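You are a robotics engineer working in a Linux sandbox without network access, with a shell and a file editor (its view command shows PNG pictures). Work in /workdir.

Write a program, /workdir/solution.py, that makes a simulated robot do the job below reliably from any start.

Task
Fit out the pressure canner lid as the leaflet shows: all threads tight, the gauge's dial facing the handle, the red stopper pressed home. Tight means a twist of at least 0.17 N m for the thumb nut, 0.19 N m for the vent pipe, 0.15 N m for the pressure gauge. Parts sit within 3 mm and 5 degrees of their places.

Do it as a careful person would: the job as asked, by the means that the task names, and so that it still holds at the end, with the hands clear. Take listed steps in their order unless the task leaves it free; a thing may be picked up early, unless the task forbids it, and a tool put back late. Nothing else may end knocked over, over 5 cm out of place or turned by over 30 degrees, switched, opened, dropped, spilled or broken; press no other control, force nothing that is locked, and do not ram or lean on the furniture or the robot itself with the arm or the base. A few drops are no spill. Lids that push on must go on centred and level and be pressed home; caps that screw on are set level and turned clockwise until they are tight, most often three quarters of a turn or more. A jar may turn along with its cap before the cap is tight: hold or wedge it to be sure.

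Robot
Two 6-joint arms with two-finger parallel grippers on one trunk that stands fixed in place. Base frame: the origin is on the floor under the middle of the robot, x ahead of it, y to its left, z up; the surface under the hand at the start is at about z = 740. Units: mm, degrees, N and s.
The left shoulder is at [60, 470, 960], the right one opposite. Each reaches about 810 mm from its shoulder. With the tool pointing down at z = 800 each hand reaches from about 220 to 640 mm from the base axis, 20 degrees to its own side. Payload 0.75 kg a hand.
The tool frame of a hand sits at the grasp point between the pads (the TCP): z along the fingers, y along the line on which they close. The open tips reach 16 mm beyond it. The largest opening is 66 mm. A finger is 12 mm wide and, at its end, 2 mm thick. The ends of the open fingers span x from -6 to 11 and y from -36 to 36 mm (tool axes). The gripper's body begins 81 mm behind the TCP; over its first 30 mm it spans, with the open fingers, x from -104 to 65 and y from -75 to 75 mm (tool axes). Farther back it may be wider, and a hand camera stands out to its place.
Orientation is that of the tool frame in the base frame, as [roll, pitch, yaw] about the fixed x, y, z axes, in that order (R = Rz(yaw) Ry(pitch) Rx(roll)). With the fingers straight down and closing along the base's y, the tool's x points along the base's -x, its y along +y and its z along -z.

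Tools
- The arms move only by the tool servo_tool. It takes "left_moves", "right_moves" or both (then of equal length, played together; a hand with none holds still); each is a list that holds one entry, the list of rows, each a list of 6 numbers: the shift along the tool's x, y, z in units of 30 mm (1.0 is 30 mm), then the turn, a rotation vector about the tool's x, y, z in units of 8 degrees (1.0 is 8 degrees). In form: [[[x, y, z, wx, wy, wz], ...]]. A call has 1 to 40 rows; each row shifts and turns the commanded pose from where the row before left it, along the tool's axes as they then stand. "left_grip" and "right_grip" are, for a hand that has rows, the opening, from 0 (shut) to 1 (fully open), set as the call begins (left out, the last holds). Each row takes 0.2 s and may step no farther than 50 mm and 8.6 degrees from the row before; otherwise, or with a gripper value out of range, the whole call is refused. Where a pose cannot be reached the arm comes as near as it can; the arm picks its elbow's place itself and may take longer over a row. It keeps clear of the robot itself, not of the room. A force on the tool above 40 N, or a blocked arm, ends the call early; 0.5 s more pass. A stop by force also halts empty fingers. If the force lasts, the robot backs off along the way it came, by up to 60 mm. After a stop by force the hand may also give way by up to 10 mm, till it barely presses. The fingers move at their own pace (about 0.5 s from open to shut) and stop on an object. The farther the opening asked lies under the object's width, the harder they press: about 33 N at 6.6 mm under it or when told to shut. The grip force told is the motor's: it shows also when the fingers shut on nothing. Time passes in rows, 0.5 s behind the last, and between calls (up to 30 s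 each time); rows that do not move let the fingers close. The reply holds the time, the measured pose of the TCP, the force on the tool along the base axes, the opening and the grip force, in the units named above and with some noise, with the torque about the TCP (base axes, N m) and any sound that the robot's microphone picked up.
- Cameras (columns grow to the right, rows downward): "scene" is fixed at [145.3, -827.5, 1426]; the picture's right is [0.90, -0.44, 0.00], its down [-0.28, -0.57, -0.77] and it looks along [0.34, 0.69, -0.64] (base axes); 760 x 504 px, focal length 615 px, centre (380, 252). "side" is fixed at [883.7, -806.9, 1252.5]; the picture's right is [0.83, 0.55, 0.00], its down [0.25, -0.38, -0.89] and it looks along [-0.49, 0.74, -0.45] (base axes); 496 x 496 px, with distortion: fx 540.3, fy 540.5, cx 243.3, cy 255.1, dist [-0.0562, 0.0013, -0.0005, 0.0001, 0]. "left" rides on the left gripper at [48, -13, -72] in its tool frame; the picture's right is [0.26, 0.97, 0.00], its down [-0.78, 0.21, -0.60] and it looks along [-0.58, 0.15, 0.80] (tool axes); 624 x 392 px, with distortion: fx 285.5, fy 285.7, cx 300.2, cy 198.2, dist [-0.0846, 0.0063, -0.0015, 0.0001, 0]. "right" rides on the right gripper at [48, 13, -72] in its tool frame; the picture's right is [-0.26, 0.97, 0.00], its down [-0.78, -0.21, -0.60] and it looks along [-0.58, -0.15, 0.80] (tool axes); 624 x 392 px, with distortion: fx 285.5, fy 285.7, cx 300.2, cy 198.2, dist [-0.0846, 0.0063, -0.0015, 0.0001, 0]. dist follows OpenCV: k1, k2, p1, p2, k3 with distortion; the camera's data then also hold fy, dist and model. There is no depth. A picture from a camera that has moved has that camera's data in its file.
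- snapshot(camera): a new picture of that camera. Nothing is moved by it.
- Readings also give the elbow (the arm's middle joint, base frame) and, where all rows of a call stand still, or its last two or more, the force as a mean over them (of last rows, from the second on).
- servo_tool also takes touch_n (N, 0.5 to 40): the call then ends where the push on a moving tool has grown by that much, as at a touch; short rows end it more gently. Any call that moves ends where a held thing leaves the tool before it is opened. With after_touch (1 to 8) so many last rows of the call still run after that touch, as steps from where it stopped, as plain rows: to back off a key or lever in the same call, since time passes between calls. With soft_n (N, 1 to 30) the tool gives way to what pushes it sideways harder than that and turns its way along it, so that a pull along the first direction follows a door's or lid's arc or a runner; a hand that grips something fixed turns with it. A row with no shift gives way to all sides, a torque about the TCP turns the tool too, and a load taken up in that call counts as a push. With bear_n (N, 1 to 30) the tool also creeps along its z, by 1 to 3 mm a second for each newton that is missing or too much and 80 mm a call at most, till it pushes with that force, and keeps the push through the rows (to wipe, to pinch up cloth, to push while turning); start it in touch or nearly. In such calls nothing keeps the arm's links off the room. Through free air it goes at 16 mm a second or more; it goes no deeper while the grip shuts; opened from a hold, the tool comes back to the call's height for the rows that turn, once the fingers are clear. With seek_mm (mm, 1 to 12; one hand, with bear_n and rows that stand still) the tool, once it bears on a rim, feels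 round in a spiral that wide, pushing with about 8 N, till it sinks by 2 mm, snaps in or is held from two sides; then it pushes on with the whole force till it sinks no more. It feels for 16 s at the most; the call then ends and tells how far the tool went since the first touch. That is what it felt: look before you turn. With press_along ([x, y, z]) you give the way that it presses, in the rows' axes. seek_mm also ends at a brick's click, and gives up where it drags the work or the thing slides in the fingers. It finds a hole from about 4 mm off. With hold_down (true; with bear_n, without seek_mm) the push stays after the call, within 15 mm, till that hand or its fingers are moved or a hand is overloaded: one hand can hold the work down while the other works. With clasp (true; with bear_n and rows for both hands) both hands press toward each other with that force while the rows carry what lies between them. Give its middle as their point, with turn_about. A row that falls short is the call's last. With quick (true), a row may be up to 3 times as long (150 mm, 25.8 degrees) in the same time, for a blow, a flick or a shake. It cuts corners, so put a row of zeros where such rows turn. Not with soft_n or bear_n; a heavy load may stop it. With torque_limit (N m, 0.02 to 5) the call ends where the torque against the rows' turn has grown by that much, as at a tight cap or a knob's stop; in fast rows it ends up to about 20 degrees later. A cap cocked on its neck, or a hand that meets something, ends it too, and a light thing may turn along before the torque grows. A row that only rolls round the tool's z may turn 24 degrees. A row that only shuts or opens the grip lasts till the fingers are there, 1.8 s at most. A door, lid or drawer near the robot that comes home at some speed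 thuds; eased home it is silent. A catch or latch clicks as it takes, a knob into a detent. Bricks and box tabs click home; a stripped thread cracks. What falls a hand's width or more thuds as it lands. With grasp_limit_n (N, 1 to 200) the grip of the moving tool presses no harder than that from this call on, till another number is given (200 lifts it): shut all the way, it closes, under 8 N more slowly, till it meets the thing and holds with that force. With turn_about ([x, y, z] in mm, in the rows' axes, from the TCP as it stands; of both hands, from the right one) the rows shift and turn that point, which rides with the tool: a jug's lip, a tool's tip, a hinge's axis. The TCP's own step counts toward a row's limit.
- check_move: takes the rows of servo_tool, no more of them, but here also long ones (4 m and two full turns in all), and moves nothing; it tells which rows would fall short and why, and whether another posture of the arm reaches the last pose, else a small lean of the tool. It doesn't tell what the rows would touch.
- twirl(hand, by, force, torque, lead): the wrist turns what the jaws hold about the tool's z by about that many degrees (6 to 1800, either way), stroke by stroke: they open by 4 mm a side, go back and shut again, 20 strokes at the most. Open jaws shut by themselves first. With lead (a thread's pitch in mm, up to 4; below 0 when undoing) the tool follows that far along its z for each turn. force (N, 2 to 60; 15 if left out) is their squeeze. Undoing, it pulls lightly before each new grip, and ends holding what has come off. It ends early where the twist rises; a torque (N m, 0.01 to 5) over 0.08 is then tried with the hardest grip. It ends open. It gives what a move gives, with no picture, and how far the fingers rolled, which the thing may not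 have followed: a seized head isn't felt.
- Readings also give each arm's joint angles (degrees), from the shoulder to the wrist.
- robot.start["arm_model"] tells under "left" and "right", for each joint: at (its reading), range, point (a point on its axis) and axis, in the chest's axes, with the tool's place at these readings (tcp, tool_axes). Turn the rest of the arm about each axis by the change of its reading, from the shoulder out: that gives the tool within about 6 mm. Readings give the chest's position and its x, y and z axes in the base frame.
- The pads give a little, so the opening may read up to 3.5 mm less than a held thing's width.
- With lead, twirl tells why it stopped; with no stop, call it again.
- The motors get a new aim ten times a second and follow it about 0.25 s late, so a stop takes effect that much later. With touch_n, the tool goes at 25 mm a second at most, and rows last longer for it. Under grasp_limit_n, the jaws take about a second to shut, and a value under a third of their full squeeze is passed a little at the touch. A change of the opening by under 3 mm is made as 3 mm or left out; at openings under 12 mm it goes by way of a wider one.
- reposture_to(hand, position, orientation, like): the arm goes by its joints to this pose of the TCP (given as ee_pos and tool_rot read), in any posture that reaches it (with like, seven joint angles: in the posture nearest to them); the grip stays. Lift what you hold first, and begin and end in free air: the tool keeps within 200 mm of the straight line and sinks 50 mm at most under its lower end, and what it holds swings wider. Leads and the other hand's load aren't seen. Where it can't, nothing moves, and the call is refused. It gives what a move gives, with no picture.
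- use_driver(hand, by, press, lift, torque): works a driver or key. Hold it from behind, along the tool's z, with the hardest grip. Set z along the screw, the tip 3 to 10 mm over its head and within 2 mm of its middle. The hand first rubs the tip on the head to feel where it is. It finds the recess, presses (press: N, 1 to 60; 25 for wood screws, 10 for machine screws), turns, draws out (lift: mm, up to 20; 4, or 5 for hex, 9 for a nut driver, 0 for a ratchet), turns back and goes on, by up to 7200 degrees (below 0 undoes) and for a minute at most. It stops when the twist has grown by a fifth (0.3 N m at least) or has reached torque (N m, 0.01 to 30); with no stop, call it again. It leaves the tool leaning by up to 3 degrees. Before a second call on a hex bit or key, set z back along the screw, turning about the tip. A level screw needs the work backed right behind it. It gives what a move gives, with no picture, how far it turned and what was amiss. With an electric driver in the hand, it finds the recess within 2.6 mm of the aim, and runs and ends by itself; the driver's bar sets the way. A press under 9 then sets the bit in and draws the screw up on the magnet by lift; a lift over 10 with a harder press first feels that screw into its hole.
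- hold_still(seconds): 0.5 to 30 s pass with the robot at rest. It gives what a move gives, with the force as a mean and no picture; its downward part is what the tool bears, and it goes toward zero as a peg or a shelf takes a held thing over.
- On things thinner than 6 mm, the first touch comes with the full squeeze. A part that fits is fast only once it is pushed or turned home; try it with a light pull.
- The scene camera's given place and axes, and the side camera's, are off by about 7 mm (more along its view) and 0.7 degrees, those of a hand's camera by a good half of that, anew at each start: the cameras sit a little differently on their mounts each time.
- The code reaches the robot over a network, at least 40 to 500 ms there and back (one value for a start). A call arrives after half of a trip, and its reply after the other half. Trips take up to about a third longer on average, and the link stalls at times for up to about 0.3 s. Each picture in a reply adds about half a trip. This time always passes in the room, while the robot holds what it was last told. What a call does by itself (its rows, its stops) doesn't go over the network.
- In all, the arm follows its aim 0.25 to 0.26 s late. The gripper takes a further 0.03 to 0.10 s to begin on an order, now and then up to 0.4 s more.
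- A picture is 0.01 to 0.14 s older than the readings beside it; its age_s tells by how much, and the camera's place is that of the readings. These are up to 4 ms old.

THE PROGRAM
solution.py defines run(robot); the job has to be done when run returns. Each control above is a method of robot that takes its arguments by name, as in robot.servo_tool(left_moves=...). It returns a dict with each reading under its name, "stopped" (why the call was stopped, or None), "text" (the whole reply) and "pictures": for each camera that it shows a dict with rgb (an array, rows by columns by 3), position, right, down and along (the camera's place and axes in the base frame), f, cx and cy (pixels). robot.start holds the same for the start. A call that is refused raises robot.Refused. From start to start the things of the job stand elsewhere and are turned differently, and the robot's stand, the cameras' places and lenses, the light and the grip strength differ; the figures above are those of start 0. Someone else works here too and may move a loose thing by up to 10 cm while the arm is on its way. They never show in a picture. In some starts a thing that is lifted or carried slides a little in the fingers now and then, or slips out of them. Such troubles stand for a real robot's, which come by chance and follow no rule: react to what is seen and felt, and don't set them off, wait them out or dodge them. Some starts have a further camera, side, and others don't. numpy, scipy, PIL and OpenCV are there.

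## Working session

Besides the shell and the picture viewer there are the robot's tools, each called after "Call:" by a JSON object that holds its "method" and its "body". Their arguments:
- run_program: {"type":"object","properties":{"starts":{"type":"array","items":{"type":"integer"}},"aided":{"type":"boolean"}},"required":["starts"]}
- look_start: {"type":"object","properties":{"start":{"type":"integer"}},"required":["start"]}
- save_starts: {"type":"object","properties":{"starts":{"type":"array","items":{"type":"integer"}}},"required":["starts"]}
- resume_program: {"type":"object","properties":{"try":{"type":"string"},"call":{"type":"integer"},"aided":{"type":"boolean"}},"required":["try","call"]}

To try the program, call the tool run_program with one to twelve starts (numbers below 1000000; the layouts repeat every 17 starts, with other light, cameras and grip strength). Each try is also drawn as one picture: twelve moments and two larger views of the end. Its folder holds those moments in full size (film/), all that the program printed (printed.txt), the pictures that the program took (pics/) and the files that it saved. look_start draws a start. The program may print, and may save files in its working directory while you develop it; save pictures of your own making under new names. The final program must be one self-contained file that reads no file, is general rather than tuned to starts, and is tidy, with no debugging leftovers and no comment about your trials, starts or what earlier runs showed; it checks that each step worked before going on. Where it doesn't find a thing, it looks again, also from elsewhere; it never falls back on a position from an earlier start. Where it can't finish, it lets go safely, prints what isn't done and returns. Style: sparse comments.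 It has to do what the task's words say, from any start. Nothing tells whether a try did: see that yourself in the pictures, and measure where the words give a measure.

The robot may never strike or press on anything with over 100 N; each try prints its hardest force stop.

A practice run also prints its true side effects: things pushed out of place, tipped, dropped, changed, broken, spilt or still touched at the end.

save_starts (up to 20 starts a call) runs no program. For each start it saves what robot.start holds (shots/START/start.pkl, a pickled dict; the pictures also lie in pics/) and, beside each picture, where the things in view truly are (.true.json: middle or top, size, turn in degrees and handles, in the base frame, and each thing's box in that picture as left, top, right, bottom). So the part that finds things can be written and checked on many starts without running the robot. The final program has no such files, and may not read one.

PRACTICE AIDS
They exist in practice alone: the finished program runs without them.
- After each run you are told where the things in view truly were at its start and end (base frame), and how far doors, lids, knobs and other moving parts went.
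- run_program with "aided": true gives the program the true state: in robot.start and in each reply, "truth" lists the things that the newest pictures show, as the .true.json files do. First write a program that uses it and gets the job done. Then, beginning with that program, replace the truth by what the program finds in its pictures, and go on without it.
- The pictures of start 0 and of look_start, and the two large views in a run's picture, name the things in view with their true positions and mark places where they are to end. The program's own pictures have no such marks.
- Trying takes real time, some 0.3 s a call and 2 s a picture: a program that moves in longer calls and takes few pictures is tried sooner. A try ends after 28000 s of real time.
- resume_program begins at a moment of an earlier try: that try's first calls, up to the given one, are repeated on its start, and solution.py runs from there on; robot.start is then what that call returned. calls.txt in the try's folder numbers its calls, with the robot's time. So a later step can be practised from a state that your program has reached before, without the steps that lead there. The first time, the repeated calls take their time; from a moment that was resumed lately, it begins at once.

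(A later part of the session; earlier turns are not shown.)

```bash
cd /workdir; cat src/m_job.py; cat src/k_fitting.py
```

```text
# ---------------------------------------------------------------- the job

class Job(Staging):
    """Works through the leaflet's steps."""

    def __init__(self, robot):
        super().__init__(robot)
        self.home, self.begun, self.done = None, None, []
        self.upset, self.redone, self.misses, self.faults = False, 0, [], []

    def work(self):
        going = self.persist(self.survey, 4)
        while going and len(self.done) < len(SITES):
            going = self.persist(self.step, 10)
        for action in (self.empty_hands, self.return_lid, self.park_both):
            self.persist(action, 3)
        for fault in self.faults + ['the %s is not fitted' % site.name for site in SITES if site not in self.done]:
            print('Not done:', fault)

    def persist(self, action, times):
        """Tries something again after trouble. Tells whether it got done."""
        for _ in range(times):
            try:
                if self.upset:
                    self.recover()
                action()
                return True
            except Exception as trouble:
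                note('TROUBLE', trouble if isinstance(trouble, Trouble) else traceback.format_exc())
                print('Setback:', trouble)
                self.upset, self.poor_views = True, self.poor_views + self.last_looks
        return False

    def survey(self):
        for arm in self.arms:
            arm.anchor()
        views = self.look_round()
        self.calibrate(views)
        self.scene.read(views)
        self.home = self.scene.lid
        stash(self, 'read')

    def work_left(self):
        """The open sites in their order, each with a part. Of two like steps, the easier comes first."""
        sites = [site for site in SITES if site not in self.done]
        parts = [part for part in self.scene.parts if part.on_lid is None]
        pairs = [(site, part) for site in sites[:1 + (sites[0].kind in (NUT, WASHER))] for part in parts
                 if part.kind is site.kind is sites[0].kind]
        if self.begun and (self.begun[1].arm or self.scene.over_lid(self.begun[1].place)):
            pairs = [self.begun]

        def cost(pair):
            return np.inf if pair[1].place is None else self.site_costs(*pair, self.scene.lid[None])[0]

        work = [min(pairs, key=cost) if len(pairs) > 1 else pairs[0]]
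        for site in sites:
            if site is not work[0][0]:
                work.append((site, next(p for p in parts if p.kind is site.kind and p not in dict(work).values())))
        return work

    def step(self):
        """Does the next step, or what is left of it."""
        work, arm = self.work_left(), None
        site, part = self.begun = work[0]
        note('STEP', site.name)
        if part.on_lid is None:
            if part.place is None:
                self.locate(part)
            if self.done and not part.arm:
                self.stage(work, self.home)
            self.fetch(part, self.goals(site), site.twist > 0)
            stash(self, 'held ' + site.name)
            arm = self.insert(part, site)
        if arm and not site.twist:
            self.let_go(arm, part.hand)
        if not (arm and site.twist):
            self.examine(part, site)
        if site.twist:
            self.screw(arm, part, site)
            self.check_thread(part, site)
        if site.kind is STOPPER:
            self.seat(part, site)
        self.done.append(site)
        self.begun, self.poor_views = None, []
        stash(self, 'done ' + site.name)

    def seat(self, part, site):
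        """Presses the stopper, from other sides if need be, until it is heard to snap in."""
        while not any(arm.snaps for arm in self.arms):
            if len(self.pressed) > 4:
                self.faults.append('the stopper was not heard to snap home')
                return
            self.press(part, site)
            self.examine(part, site)

    def check_thread(self, part, site):
        """A thread that came tight after its full count is home. Others get a look, as does the gauge's dial."""
        if part.kind is not GAUGE and abs(part.to_go) < 40:
            return
        seen = self.examine(part, site)
        high, askew = seen[2, 3] > site.home + 2.4, part.kind is GAUGE and abs(heading(seen[:3, 0])) > 4
        note('thread', part.to_go, high, askew)
        fault = 'the %s %s' % (site.name, 'is tight before it is home' if high else 'does not face the handle')
        if (high or askew) and self.redone < 3:
            self.redone += 1
            if not high:
                self.adapt_lead(heading(seen[:3, 0]))
            self.unscrew(part, site)
            raise Trouble(fault)
        self.faults += [fault] * bool(high or askew)

    def adapt_lead(self, miss):
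        """A small miss, or one that repeats itself, is allowed for when the gauge is set on again."""
        if abs(miss) < 15 or any(abs(wrap(miss - earlier)) < 10 for earlier in self.misses):
            self.lead = wrap(self.lead - miss * (0.6 if abs(miss) < 15 else 1))
        self.misses.append(miss)

    def recover(self):
        """Frees both hands after trouble, keeps hold of a loose part, and looks for one that has slipped out."""
        lost = []
        for arm in sorted(self.arms, key=lambda a: bool(self.held(a))):
            part = self.held(arm)
            arm.send([arm.aim])
            if part and abs(arm.opening - part.hand.width) > 6:
                lost.append((part, arm.tool[:3, 3]))
                part.arm = part.place = part = None
            if not arm.parked:
                alone = self.other(arm).parked
                arm.relax()
                with contextlib.suppress(Trouble):
                    if not part:
                        arm.grip(arm.opening + 16)
                        arm.move(arm.tool @ back(30 if alone else 60), 8, free=False)
                    if alone:
                        self.lift(arm)
            if not arm.aim_known:
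                arm.anchor()
        self.upset = False
        if self.lid_in_doubt:
            self.find_lid()
        for part, point in lost:
            self.look_near(part, point)

    def empty_hands(self):
        for part in self.scene.parts:
            if part.arm:
                self.put_down(part, part.arm)

    def return_lid(self):
        if self.done and move_costs(self.scene.lid, self.home, 42, 22):
            self.move_lid(self.home, 20, 12)

    def park_both(self):
        for arm in sorted(self.arms, key=lambda a: -a.tool[2, 3]):
            self.park(arm)


# ---------------------------------------------------------------- fitting parts to the lid

class Site:
    """Where a part goes. The heights are those of its foot: as it meets the lid, as far as it slides, and when it is home.
    A thread has the twist that it needs, and the turns that it takes from where the part is set on."""

    def __init__(self, name, kind, at, entry, slid, home, twist=0.0, turns=0):
        self.name, self.kind, self.twist, self.length = name, kind, twist, 360.0 * turns
        self.entry, self.slid, self.home = entry, slid, home
        self.spot = np.array([at[0], at[1], 0.0])

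    def at(self, height, angle=0.0):
        return pose(self.spot + height * EZ) @ spun(angle)


SITES = [Site('handle', HANDLE, (0, 0), STUDS[0][2], LID_TOP, LID_TOP),
         Site('first thumb nut', NUT, STUDS[0], STUDS[0][2], 75.5, 69.5, 0.17, 6),
         Site('second thumb nut', NUT, STUDS[1], STUDS[1][2], 75.5, 69.5, 0.17, 6),
         Site('washer of the vent', WASHER, VENT_PORT, VENT_PORT[2], 45.0, 42.6),
         Site('washer of the gauge', WASHER, GAUGE_PORT, GAUGE_PORT[2], 45.0, 42.6),
         Site('vent pipe', PIPE, VENT_PORT, VENT_PORT[2], 52.4, 46.4, 0.19, 4),
         Site('gauge', GAUGE, GAUGE_PORT, GAUGE_PORT[2], 52.4, 46.4, 0.15, 4),
         Site('stopper', STOPPER, SAFETY_PORT, SAFETY_PORT[2], 42.3, 38.3),
         Site('regulator', REGULATOR, VENT_PORT, 90.0, 65.0, 64.5),
         Site('first weight ring', RING, VENT_PORT, 110.5, 71.0, 69.4),
         Site('second weight ring', RING, VENT_PORT, 110.5, 81.0, 79.4)]
STROKE = 150.0
TWIST_MARGIN, HARDEST_TWIST = 0.14, 0.45  # the reading includes the wrist's friction
GAUGE_LEAD = -2.5


def screwing_grasp(kind):
    """A nut is taken high up, clear of the post under it."""
    return max((g for g in grasps(kind) if g.screws), key=lambda g: g.cost if kind is NUT else -g.cost)


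class Fitting(Handling):
    """Puts a held part on its site."""

    def __init__(self, robot):
        super().__init__(robot)
        self.lead = GAUGE_LEAD  # the angle at which the gauge is set on, so that it comes tight facing the handle
        self.pressed = []

    def goals(self, site):
        return self.scene.lid @ site.at(site.slid, self.lead * (site.kind is GAUGE)) @ site.kind.spins

    def foot(self, part):
        """The pose of a held part on the lid."""
        return inverse(self.scene.lid) @ part.arm.tool @ part.in_hand

    def insert(self, part, site):
        """Slides a part on as far as it goes by itself."""
        arm, scene, goals = part.arm, self.scene, self.goals(site)
        above = shifted(goals, (site.entry - site.slid + 25) * EZ) @ inverse(part.in_hand)
        cost = pose_costs(arm, goals @ inverse(part.in_hand), part.hand, self.relief()) + arm.model.strain(above).clip(max=20)
        if site.twist:
            cost += np.abs(arm.chain.solve(above)[:, 5] - 0.75 * STROKE * arm.side) / 100
        goal, inside = inverse(scene.lid) @ goals[cost.argmin()], max(site.slid, site.entry - 7)

        def tool(height, aside=0 * EZ):
            return shifted(scene.lid @ goal @ inverse(part.in_hand), aside + (height - site.slid) * EZ)

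        arm.snaps = self.other(arm).snaps = 0
        self.travel(arm, tool(site.entry + 28))
        for attempt in range(7):
            if attempt % 3 == 0:
                arm.move(tool(site.entry + 22), 8, rest=1)
                view = self.check_hold(part)
                self.confirm_lid([view], site.spot + site.entry * EZ)
                keep(view, scene.lid_shape(), scene.lid)
            aside = 0.9 * np.sqrt(part.tries % 7) * bearing(heading(arm.tool[:3, 0]) + 137.5 * (part.tries - 1))
            part.tries += 1
            arm.move(tool(site.entry + 5, aside), 5)
            arm.settle(tool(site.entry + 3.5, aside), part.in_hand[:3, 3], 0.6, 2.0)
            trace = [self.foot(part)[:3, 3] - site.at(site.entry)[:3, 3]]
            for height in np.linspace(site.entry + 1, inside - 3, 4):
                arm.move(tool(height, aside), 2, free=False)
                trace.append(self.foot(part)[:3, 3] - site.at(site.entry)[:3, 3])
            note('insert', site.name, attempt, *trace, arm.force)
            # Where every try ends at the same height, that height is more likely misjudged.
            if self.foot(part)[2, 3] < (site.entry + inside) / 2 + 0.3 * attempt:
                break
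            arm.move(shifted(arm.tool, 7 * EZ), 3, free=False)
        else:
            raise Trouble('the %s does not go on' % site.name)
        for height in np.arange(site.slid - 2.5, inside - 4, 8)[::-1]:
            arm.move(tool(height), 3, free=False)
            note('  down', height, self.foot(part)[:3, 3] - site.spot, arm.force)
            if self.foot(part)[2, 3] > height + 8:
                break
        for _ in range(2 * bool(site.twist)):
            arm.push(tool(site.slid), 4)
            note('  push', self.foot(part)[:3, 3] - site.at(site.slid)[:3, 3], arm.force)
        self.confirm_lid([self.check_hold(part)], site.spot + site.slid * EZ)
        note('  on', self.foot(part)[:3, 3] - site.at(site.slid)[:3, 3], tilt(self.foot(part)), heading(self.foot(part)[:3, 0]))
        if norm(self.foot(part)[:2, 3] - site.spot[:2]) > 5:
            raise Trouble('the %s is beside its place' % site.name)
        part.on_lid, part.to_go = site.at(site.slid, heading(self.foot(part)[:3, 0])), site.length
        part.arm, part.place = None, scene.lid @ part.on_lid
        return arm

    def sight_part(self, part, site, views):
        """The pose of a part that has been put on the lid, seen together with the lid; None where the views show no such thing."""
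        scene, kind, point = self.scene, part.kind, apply(part.on_lid, part.kind.middle)
        if kind is GAUGE:
            place, score = search(kind.shape, part.place @ spun(np.arange(-90.0, 90, 10)), views, 6, 6, 3)
            if score > 0.6 * kind.sure:
                self.wind(part, site, right_way_round(kind, place, views, 0.3))
        self.confirm_lid(views, point, part)
        place, score = search(kind.shape, [part.place], views, 2, 6, 3)
        for view in views:
            keep(view, kind.shape, place)
        seen = inverse(scene.lid) @ place
        note('EXAMINE', site.name, score, seen[:3, 3] - site.at(site.home)[:3, 3], tilt(seen), heading(seen[:3, 0]))
        return seen if score > 0.6 * kind.sure and seen[2, 3] > site.home - 3 else None

    def examine(self, part, site):
        """Looks how a part sits on its site, and returns its pose there. One that is amiss counts as loose again."""
        scene, views = self.scene, []
        highest = site.slid if site.twist or part.kind is STOPPER else site.home
        for _ in range(3):
            views = self.close_looks(part.middle, views[-2:])
            seen = self.sight_part(part, site, views)
            if seen is not None and norm(seen[:2, 3] - site.spot[:2]) < 2.5 and seen[2, 3] < highest + 2.2 and tilt(seen) < 4.5:
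                if part.kind is GAUGE:
                    self.wind(part, site, scene.lid @ seen)
                part.on_lid = site.at(seen[2, 3], heading(seen[:3, 0]))
                scene.place_lid(scene.lid)
                return part.on_lid
        point, part.on_lid, part.place = part.middle, None, None if seen is None else scene.lid @ seen
        if seen is None:
            self.look_near(part, point, views)
        raise Trouble('the %s is not in its place' % site.name)

    def wind(self, part, site, place):
        """Notes that a part on its thread has turned to a new pose."""
        angle = heading((inverse(self.scene.lid) @ place)[:3, 0])
        part.to_go += wrap(angle - heading(part.on_lid[:3, 0]))
        part.on_lid = site.at(site.home + np.clip(part.to_go / site.length, 0, 1) * (site.slid - site.home), angle)
        part.place = self.scene.lid @ part.on_lid

    def turn(self, arm, part, site, angle, rest=0):
        arm.circle(angle, (arm.tool @ part.in_hand)[:3, 3], rest)
        self.wind(part, site, arm.tool @ part.in_hand)

    def stroke(self, arm, part, site):
        """Turns clockwise as far as the wrist goes, gently near the end. Tells whether the thread came tight.
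        A gauge that is tight just short of facing the handle is turned a little harder."""
        twist, trace, tight = 0.0, [], False
        while not tight and STROKE + arm.side * arm.aim[5] > 1:
            step = 2 if twist > 0.15 or abs(part.to_go) < 6 else np.clip(max(part.to_go - 15, -part.to_go / 4), 6, 45)
            self.turn(arm, part, site, min(step, STROKE + arm.side * arm.aim[5]), rest=6 if twist > 0.15 else 3 * (step < 10))
            twist, short = arm.torque[2], part.kind is GAUGE and 1 < heading(part.on_lid[:3, 0]) < 30
            tight = step < 10 and twist > (HARDEST_TWIST if short else site.twist + TWIST_MARGIN)
            trace.append('%.0f:%.2f' % (part.to_go, twist) + sounds(arm.reply))
        note('stroke', (arm.tool @ part.in_hand)[2, 3] - part.place[2, 3], arm.opening, *trace)
        return tight

    def turner(self, site):
        tools = self.scene.lid @ site.at(site.slid, np.arange(0.0, 360, 30)) @ screwing_grasp(site.kind).tool
        return min(self.arms, key=lambda arm: reach_costs(arm, tools).min())

    def regrip(self, arm, part, site, way):
        """Takes a part that is on its thread from straight above, with the wrist wound back for a stroke that way."""
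        scene, kind, grasp = self.scene, part.kind, screwing_grasp(part.kind)
        grips = spun(np.arange(0.0, 360, 5 if kind.round else 180)) @ grasp.tool @ pose((PAD - 0.5) * EX)
        rolls = way * arm.side * arm.chain.solve(part.place @ grips)[:, 5]
        grip = grips[np.where(rolls < STROKE + 5, rolls, -999).argmax()]
        above = part.place @ grip @ back(12 if kind.round else 48)
        if norm((arm.tool - above)[:3, 3]) < 20 and angle_between(arm.tool[:3, 2], -EZ) < 14:
            above = arm.model.motor_angles(above)
            arm.follow([np.r_[above[:5], arm.q[5]]], grasp.hand.opening + 6, free=False)
            arm.roll(arm.side * (arm.aim[5] - above[5]))
            arm.anchor()
        else:
            self.travel(arm, above @ back(20), grasp.hand.opening + 6)
        view = self.look(arm)
        self.confirm_lid([view], part.on_lid[:3, 3])
        place, share, _ = fit(kind.shape, part.place, [view], (0.3, 0.3, 2, 0.3, 0.3, 0.01 if kind.round else 8))
        note('regrip', share, (inverse(part.place) @ place)[:3, 3], heading((inverse(part.place) @ place)[:3, 0]))
        keep(view, kind.shape, place)
        if share < 0.3:
            raise Trouble('the %s is not seen on its thread' % site.name)
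        self.wind(part, site, place)
        tool = self.close_on(arm, grasp.hand, part.place @ grip, site.name)
        part.hand, part.in_hand = grasp.hand, pinched(kind, inverse(tool) @ part.place, grasp)

    def screw(self, arm, part, site):
        """Turns a part until it is tight. The arm is the one that has just set it on, if any."""
        holding, arm = bool(arm), arm or self.turner(site)
        while part.to_go > -900:
            if not holding:
                self.regrip(arm, part, site, 1)
            tight, holding = self.stroke(arm, part, site), False
            self.let_go(arm, part.hand, 45 * (tight or not part.kind.round))
            if tight:
                return
        self.unscrew(part, site)
        raise Trouble('the %s does not come tight' % site.name)

    def unscrew(self, part, site):
        """Takes a part off its thread and keeps hold of it. It is never let go near the thread's end."""
        arm, part.to_go = self.turner(site), max(part.to_go, 5.0)
        while not part.arm:
            self.regrip(arm, part, site, -1)
            room, left = STROKE - arm.side * arm.aim[5], site.length - part.to_go
            last = room > left + 45 or left < 60
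            for _ in range(6):
                self.turn(arm, part, site, -min(room, left + 90 if last else left - 45) / 6)
                if arm.torque[2] < -2 * HARDEST_TWIST:
                    raise Trouble('the %s does not turn back' % site.name)
            if last:
                part.arm, part.on_lid = arm, None
            else:
                self.let_go(arm, part.hand, 45 * (not part.kind.round))

    def press(self, part, site):
        """Pushes a part down with the lowest edge of the shut fingertips, until it snaps in."""
        scene, relief = self.scene, self.relief(part)
        top, hand = site.spot + (part.on_lid[2, 3] + part.kind.height) * EZ, Hand(0)
        ways = list(itertools.product(range(0, 360, 15), (0, -12, 12, -24, 24)))
        tips = np.array([pose(top, pointing_down(facing, lean)) @ pose([-2.3 - 4.5 * np.sign(lean), 0, -15.7]) for facing, lean in ways])
        costs = np.array([pose_costs(arm, scene.lid @ tips, hand, relief) for arm in self.arms])
        if not np.isfinite(costs.min()):
            raise Trouble('no hand can press the %s' % site.name)
        for tip in self.pressed:
            costs += 3 * (tips[:, :3, 0] @ tip[:3, 0]).clip(0)
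        which, k = np.unravel_index(costs.argmin(), costs.shape)
        arm, tip = self.arms[which], tips[k]
        self.pressed.append(tip)
        note('press way', arm.hand, ways[k])
        self.travel(arm, shifted(scene.lid @ tip, 30 * EZ), 0.0)
        self.confirm_lid([self.look(arm)], top)
        tool = scene.lid @ tip
        arm.move(shifted(tool, 5 * EZ), 6)
        arm.settle(shifted(tool, 4 * EZ), 15 * EZ, 0.7, 2)
        arm.move(shifted(tool, -1 * EZ), 2, free=False)
        for force in (5, 10, 15, 19, 22, 25, 28, 30, 32, 34):
            arm.push(tool, force)
            note('press', force, apply(arm.tool - tool, 15.7 * EZ), arm.force)
            if arm.snaps or norm(arm.force) > 36:
                break
        arm.send([arm.aim + share * (arm.resting() - arm.aim) for share in (0.3, 0.6, 1)])
        arm.move(shifted(arm.tool, 40 * EZ), 8, free=False)
```

```bash
cd /workdir; cat src/c_arm.py; cat src/l_staging.py
```

```text
# ---------------------------------------------------------------- moving an arm

FULL_OPENING = 66.0
STIFFNESS = np.array([0.75, 4.6, 4.0, 0.18, 0.65, 0.18])
SMALLEST_STEP = np.array([0.03, 0.06, 0.12, 0.08, 0.1, 0.2])


class Stopped(Trouble):
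    """The robot ended a move early."""


class Friction:
    """How far each joint's aim must lead it: the middle and half-width of its dead band, learnt on the way."""

    def __init__(self, chain):
        self.chain = chain
        self.band = np.array([[0, 0.12], [0.55, 0.4], [0.1, 0.42], [0, 0.15], [-0.1, 0.25], [0, 0.22]])
        self.doubt = np.tile(np.diag([0.5, 0.3]), (6, 1, 1))

    def lead(self, q, way):
        lead = self.band[:, 0] + way * self.band[:, 1]
        lead[1] += (0.06 * way[1] - 0.13) * self.chain.gravity(q)[1]
        return lead

    def travelled(self, distance):
        self.doubt[:, 0, 0] = np.minimum(self.doubt[:, 0, 0] + 0.02 + (distance / 300) ** 2, 1.0)
        self.doubt[:, 1, 1] = np.minimum(self.doubt[:, 1, 1] + 0.004 + (distance / 1200) ** 2, 0.3)

    def learn(self, q, way, lag):
        surprise = np.clip(lag - self.lead(q, way), -0.7, 0.7)
        for j in np.flatnonzero(way):
            seen = np.array([1.0, way[j]])
            gain = self.doubt[j] @ seen / (seen @ self.doubt[j] @ seen + 1)
            self.band[j] += gain * surprise[j]
            self.doubt[j] -= np.outer(gain, seen @ self.doubt[j])
        self.band[:, 1] = np.maximum(self.band[:, 1], 0.04)


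class Arm:
    """Moves one arm to true poses."""

    def __init__(self, robot, hand):
        self.robot, self.hand, self.model = robot, hand, ArmModel(hand)
        self.chain, self.side = self.model.chain, self.model.chain.side
        self.friction, self.snaps = Friction(self.chain), 0
        self.read(robot.start)
        self.aim, self.aim_known, self.parked = self.q.copy(), False, False

    def read(self, reply):
        axes = Rotation.from_euler('xyz', reply[self.hand + '_tool_rot'], degrees=True).as_matrix()
        self.q = self.chain.solve(pose(reply[self.hand + '_ee_pos'], axes))
        self.opening, self.reply = float(reply[self.hand + '_grip_width']), reply
        self.force, self.torque = (np.array(reply[self.hand + name]) for name in ('_ft_force', '_ft_torque'))
        self.snaps += 'snap' in (reply.get('heard') or '')

    @property
    def tool(self):
        return self.model.tool(self.q)

    def look(self):
        reply = self.robot.snapshot(camera=self.hand)
        view = View(reply['pictures'][self.hand], self.model, self.opening)
        self.q = view.q
        return view

    def send(self, aims, opening=None, **options):
        """Plays the joints' aims as rows."""
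        rows, last = [], self.chain.forward(self.aim)
        for aim in aims:
            goal = self.chain.forward(aim)
            step = inverse(last) @ goal
            shift, turn = norm(step[:3, 3]), rotvec(step[:3, :3])
            parts = int(max(shift / 49, norm(turn) / (23.5 if shift + norm(turn[:2]) < 1e-6 else 8.5))) + 1
            for target in [blend(last, goal, (k + 1) / parts) for k in range(parts)]:
                step, last = inverse(last) @ target, target
                rows.append(np.r_[step[:3, 3] / 30, rotvec(step[:3, :3]) / 8].round(9).tolist())
        if opening is not None:
            options[self.hand + '_grip'] = float(np.clip(opening / FULL_OPENING, 0, 1))
        for k in range(0, len(rows), 40):
            self.read(self.robot.servo_tool(**{self.hand + '_moves': [rows[k:k + 40]]}, **options))
            if self.reply['stopped'] or 'out of reach' in self.reply['text']:
                self.aim, self.aim_known = self.q.copy(), False
                raise Stopped(self.reply['stopped'] or 'a pose is out of reach')
        self.aim = np.array(aims[-1])

    def anchor(self):
        """In free air: sets the commanded pose, which drifts in long turns and is uncertain after a stop."""
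        aim = self.aim if self.aim_known else self.resting()
        goal = self.chain.forward(aim)
        try:
            self.read(self.robot.reposture_to(
                hand=self.hand, position=goal[:3, 3].tolist(), like=np.insert(aim, 2, 0).tolist(),
                orientation=Rotation.from_matrix(goal[:3, :3]).as_euler('xyz', degrees=True).tolist()))
        except self.robot.Refused as refusal:
            note('REFUSED', refusal)
            return
        self.aim, self.aim_known = aim, not self.reply['stopped']
        if self.reply['stopped']:
            raise Stopped(self.reply['stopped'])

    def resting(self):
        return self.q + self.friction.lead(self.q, np.zeros(6))

    def bend(self, q, force, twist=0.0):
        """How far the aims must lead the soft joints for a force at the tool and a twist about the vertical."""
        tool, points, axes = self.chain.frames(q)
        return ((np.cross(tool[:3, 3] - points, force) / 1000 + twist * EZ) * axes).sum(1) / STIFFNESS

    def follow(self, path, opening=None, free=True, rest=0, extra=0.0, anchor=False, **options):
        """Runs through joint angles, one a row. Joints that need not move are left slack."""
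        aims, start = [], self.tool
        last, way, run = self.q, np.zeros(6), np.zeros(6)
        for q in np.array(path):
            step = q - last
            moving = np.abs(step) > SMALLEST_STEP * np.where(np.sign(step) == way, 0, 1)
            run = np.where(moving, np.where(np.sign(step) == way, run, 0) + np.abs(step), run)
            way, last = np.where(moving, np.sign(step), way), np.where(moving, q, last)
            aims.append(last + self.friction.lead(last, way) + extra)
        self.send(aims + aims[-1:] * rest, opening, **options)
        if anchor:
            self.anchor()
        self.friction.travelled(norm(self.tool[:3, 3] - start[:3, 3]))
        if free and self.aim_known:
            self.friction.learn(last, way * (run > 0.4) * (np.abs(step) < 2.5 + 3 * rest), self.aim - self.q)

    def line(self, goal, pace=25.0, start=None):
        """Joint angles along a straight way of the tool."""
        start = self.tool if start is None else start
        step = inverse(start) @ goal
        parts = int(max(norm(step[:3, 3]) / pace, norm(rotvec(step[:3, :3])) / min(pace / 2, 7.5))) + 1
        path = np.array([self.model.motor_angles(blend(start, goal, (k + 1) / parts)) for k in range(parts)])
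        if path[:, 2].min() < JOINT_LOW[2] - 8 or np.abs(np.diff(path, axis=0)).max(initial=0) > 60:
            raise Trouble('a pose is beyond the reach of the %s arm' % self.hand)
        return path

    def sweep(self, goal, pace=45.0, start=None):
        """Joint angles along a straight way of the joints."""
        start = self.q if start is None else start
        tools = [self.chain.forward(start + (goal - start) * share) for share in np.linspace(0, 1, 7)]
        steps = [inverse(a) @ b for a, b in zip(tools, tools[1:])]
        parts = int(6 * max(max(norm(s[:3, 3]) / pace, norm(rotvec(s[:3, :3])) / 7.8) for s in steps)) + 1
        return [start + (goal - start) * (k + 1) / parts for k in range(parts)]

    def lifted(self, q, height):
        """Joint angles with the arm raised from the shoulder, so that the tool is at least this high."""
        while self.chain.forward(q)[2, 3] < height and q[1] > JOINT_LOW[1] + 10:
            q = q - 1.5 * np.eye(6)[1]
        return q

    def move(self, goal, pace=25.0, opening=None, free=True, rest=0):
        self.follow(self.line(goal, pace), opening, free, rest)

    def settle(self, goal, point=(0, 0, 0), within=0.8, height=2.0, tries=4):
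        """Corrects until a point of the tool is where the goal has it."""
        for _ in range(tries):
            miss = apply(goal, point) - apply(self.tool, point)
            if norm(miss[:2]) < within and abs(miss[2]) < height and turn_between(goal, self.tool) < 1.5:
                return True
            self.move(goal, rest=1)
        return False

    def grip(self, opening, force=200.0):
        self.send([self.aim], opening, grasp_limit_n=force)
        return self.opening

    def push(self, tool, force):
        """Bears straight down, from the height that the tool has got to on the vertical through a pose."""
        q = self.model.motor_angles(shifted(tool, (self.tool - tool)[2, 3] * EZ))
        bend = self.bend(q, -force * EZ)
        self.send([q + self.friction.lead(q, np.sign(bend) * (np.abs(bend) > 0.01)) + bend] * 2)

    def relax(self):
        self.send([self.resting()])

    def roll(self, angle):
        """Turns the wrist clockwise, as seen from behind the hand."""
        parts = int(abs(angle) / 23) + 1
        self.send([self.aim - self.side * angle * (k + 1) / parts * np.eye(6)[5] for k in range(parts)])

    def circle(self, angle, point, rest=0):
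        """Turns the tool clockwise about the vertical through a point, and keeps the push that it has."""
        turns = np.linspace(0, -angle, int(abs(angle) / 8) + 2)
        path = np.array([self.model.motor_angles(turned(self.tool, turn * EZ, point)) for turn in turns])
        aims = list(self.aim + wrap(path[1:] - path[0]))
        self.send(aims + aims[-1:] * rest)


# ---------------------------------------------------------------- sliding the lid within reach

LID_TWIST = 1.3  # N m; the wrist's aim leads by this, and by a step
STRADDLE, CONTACT = 44.0, 57.0  # the open fingers' angle to the handle: clear of it, and touching it on either side


class OutOfReach(Trouble):
    """No hand can get at the handle."""


def lid_move(start, goal):
    """The shift and the turn from one pose of the lid to another; each may be many."""
    facing = [np.degrees(np.arctan2(t[..., 1, 0], t[..., 0, 0])) for t in (start, goal)]
    return (goal - start)[..., :3, 3] * [1, 1, 0], wrap(facing[1] - facing[0])


def move_costs(start, goal, distance=12, angle=8):
    shift, turn = lid_move(start, goal)
    shift, turn = np.linalg.norm(shift, axis=-1), np.abs(turn)
    return (shift > distance) * (3.5 + shift / 100) + (turn > angle) * (4.5 + turn / 120)


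class Staging(Fitting):
    """Drags the lid by its handle where a site is out of an arm's reach."""

    def turning_costs(self, lids):
        """The cost of getting a hand straight over the handle, for each pose of the lid."""
        return np.min([overhead_costs(arm, lids[:, :3, 3] + 70 * EZ) for arm in self.arms], 0)

    def stations(self, home):
        """The lid's pose, then those that it can be slid to without touching anything or tipping off the table."""
        scene = self.scene
        heights = raised(scene.ground, scene.loose_shape())[::CELL, ::CELL]
        under = np.linalg.norm(GRID - scene.lid[:2, 3], axis=2) < LID_RADIUS
        room = CELL * ndimage.distance_transform_edt(under | (heights < heights.min() + 3))
        inland = CELL * ndimage.distance_transform_edt(np.maximum.accumulate(scene.table, 0))
        lids = [scene.lid]
        for spot in [scene.lid[:3, 3]] + [home[:3, 3] + shift for shift in itertools.product(range(0, -121, -30), range(-40, 41, 20), [0])]:
            cells = tuple(np.rint((np.linspace(scene.lid[:2, 3], spot[:2], 12) - CORNER) / CELL).astype(int).T)
            if room[cells].min() > min(LID_RADIUS + 10, room[cells][0] - 2) and inland[cells][-1] > min(100, inland[cells][0] - 1):
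                lids.append(pose(spot, scene.lid[:3, :3]))
                if self.turning_costs(lids[-1][None])[0] < 4:
                    lids += [pose(spot, home[:3, :3]) @ spun(turn) for turn in np.arange(0.0, 360, 30)]
        return np.array(lids)

    def site_costs(self, site, part, lids):
        """What it costs to fit a part, for each pose of the lid."""
        kind, relief = site.kind, self.relief(part)
        fetch = passed_on(kind, {arm: pick_options(arm, part, relief)[0] for arm in self.arms}, 3, self.crossing(kind, relief))
        goals = (lids @ site.at(site.slid))[:, None] @ kind.spins[::2 if kind.round else 1]
        costs = [np.full(len(lids), 60.0)]
        for arm, cost in fetch.items():
            ways = {}
            for k in np.argsort(cost)[:np.isfinite(cost).sum()]:
                grasp = grasps(kind)[k]
                if grasp.screws or grasp.lean < 58 and not site.twist:
                    ways.setdefault((grasp.lean, grasp.side), (goals @ grasp.tool, cost[k]))
            costs += [cost + (reach_costs(arm, tools) + (site.twist > 0) * stroke_costs(arm, tools)).min(1)
                      for tools, cost in ways.values()]
        return np.min(costs, 0)

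    def stage(self, work, home):
        """Moves the lid if that pays for the work that is left: pairs of site and part."""
        lids = self.stations(home)
        moves, ahead = 1.2 * move_costs(lids[:, None], lids), 1.2 * move_costs(lids, home, 33, 18)
        moves[0, 1:] = np.where(moves[0, 1:] > 0, moves[0, 1:], np.inf)
        for site, part in reversed([pair for pair in work if pair[1].place is not None]):
            here, moves = ahead + self.site_costs(site, part, lids), 0.97 * moves  # a lighter lid moves more easily
            ahead, best = (moves + here).min(1), (moves[0] + here).argmin()
        note('stage', len(lids), here[0], here[best], (lids[best] - home)[:2, 3], heading((inverse(home) @ lids[best])[:3, 0]))
        if best:
            with contextlib.suppress(OutOfReach):
                self.move_lid(lids[best], 12, 8)

    def move_lid(self, goal, distance, angle):
        """Slides and turns the lid; it is turned at that end of its way which is easier to reach."""
        self.find_lid()
        for _ in range(5):
            shift, turn = lid_move(self.scene.lid, goal)
            here, there = self.turning_costs(np.array([self.scene.lid, goal]))
            if abs(turn) > angle and (norm(shift) <= distance or here <= there):
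                self.spin_lid(turn)
            elif norm(shift) > distance:
                self.slide_lid(shift)
            else:
                return
            self.find_lid()

    def handle_way(self, choices):
        """Of some choices (arm, hand, tool poses along a way, cost): the best, and how many of its poses can be reached."""
        relief = self.relief(next(part for part in self.scene.parts if part.kind is HANDLE))
        bare, ranked = Relief(self.scene.ground), []
        for arm, hand, tools, extra in choices:
            costs = pose_costs(arm, tools, hand, bare)
            count = int(np.argmax(np.r_[costs, np.inf] > 7))
            if count > 3 and not self.held(arm):
                cost = extra + costs[:count].mean() + relief.cost(tools[0], hand.points) + 3 * (count < len(tools)) - 4 * count / len(tools)
                ranked.append((cost, arm, hand, inverse(self.scene.lid) @ tools[0], (count - 1) / (len(tools) - 1)))
        cost, arm, hand, grip, share = min(ranked, key=lambda choice: choice[0], default=[np.inf] * 5)
        if not np.isfinite(cost):
            raise OutOfReach('the lid cannot be moved')
        note('drag', arm.hand, cost, share, angle_between(grip[:3, 2], -EZ))
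        self.travel(arm, self.scene.lid @ grip @ back(35), min(hand.opening + 6, FULL_OPENING))
        self.confirm_lid([self.look(arm)], grip[:3, 3])
        self.lid_in_doubt = True
        return arm, hand, grip, share

    def slide_lid(self, shift):
        """Draws the lid along by its handle, with a pull that grows until it follows."""
        scene, way = self.scene, shifted(self.scene.lid, np.outer(np.linspace(0, 1, 13), shift))
        grips = [(grasp, pose(LID_TOP * EZ) @ spin @ grasp.tool) for grasp in grasps(HANDLE) for spin in HANDLE.spins
                 if not any(grasp.middle[:2]) and grasp.lean <= 45]
        arm, hand, grip, share = self.handle_way([(arm, g.hand, way @ grip, g.cost) for arm in self.arms for g, grip in grips])
        self.close_on(arm, hand, scene.lid @ grip, 'handle')
        grip, start, goal, pull = inverse(scene.lid) @ arm.tool, scene.lid, way[0, :3, 3] + share * shift, 5.0
        for _ in range(30):
            left = (goal - scene.lid[:3, 3]) * [1, 1, 0]
            if norm(left) < 4:
                break
            step, before = unit(left) * min(norm(left), 14), scene.lid
            path = arm.line(pose(before[:3, 3] + step, start[:3, :3]) @ grip, 7)
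            arm.follow(path, free=False, extra=arm.bend(path[-1], pull * unit(left)))
            scene.place_lid(upright(arm.tool @ inverse(grip)))
            scene.lid[2, 3] = start[2, 3]
            pull = np.clip(pull + 0.13 * unit(left) @ (step - (scene.lid - before)[:3, 3]), 0, 18)
            note('  slid', scene.lid[:3, 3] - goal, lid_move(start, scene.lid)[1], pull, arm.opening, arm.force)
        scene.place_lid(scene.lid)
        self.let_go(arm, hand)

    def spin_lid(self, turn):
        """Turns the lid with the open fingers set across its handle like a key. A heavy lid is rocked along."""
        scene, way, hand = self.scene, np.sign(turn), Hand(FULL_OPENING)
        angles = way * np.linspace(STRADDLE, CONTACT + abs(turn), 4 + int(abs(turn) / 10))
        grips = [spun(angles + side) @ pose((LID_TOP + 34) * EZ, pointing_down(90)) @ pose(-2.3 * EX) for side in (0, 180)]
        arm, hand, grip, share = self.handle_way([(arm, hand, scene.lid @ grip, 0) for arm in self.arms for grip in grips])
        start, outward = scene.lid, unit((scene.lid[:3, 3] - arm.chain.shoulder) * [1, 1, 0])
        self.go_round(arm, hand, start @ grip, 'handle')
        angle, rock, slack = 0.0, 0.0, CONTACT - STRADDLE
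        for k in range(120):
            q = arm.model.motor_angles(shifted(start @ spun(way * (angle + 3)) @ grip, rock * (-1) ** k * outward))
            arm.follow([q], free=False, extra=arm.bend(q, 0 * EZ, way * min(0.4 * k, LID_TWIST)), rest=1)
            gain = wrap(way * lid_move(start @ grip, arm.tool)[1] - angle)
            angle, rock = angle + gain, np.clip(rock + 3 - gain, 0, 14)
            scene.place_lid(start @ spun(way * max(angle - slack, 0)))
            note('  spun', angle, gain, rock, (arm.tool - start @ spun(way * angle) @ grip)[:3, 3], arm.torque[2], arm.aim - arm.q)
            if angle > share * (slack + abs(turn)) - 1.5:
                break
        arm.move(scene.lid @ grip, 8, free=False)
        arm.move(scene.lid @ grip @ back(45), 8, free=False)
```

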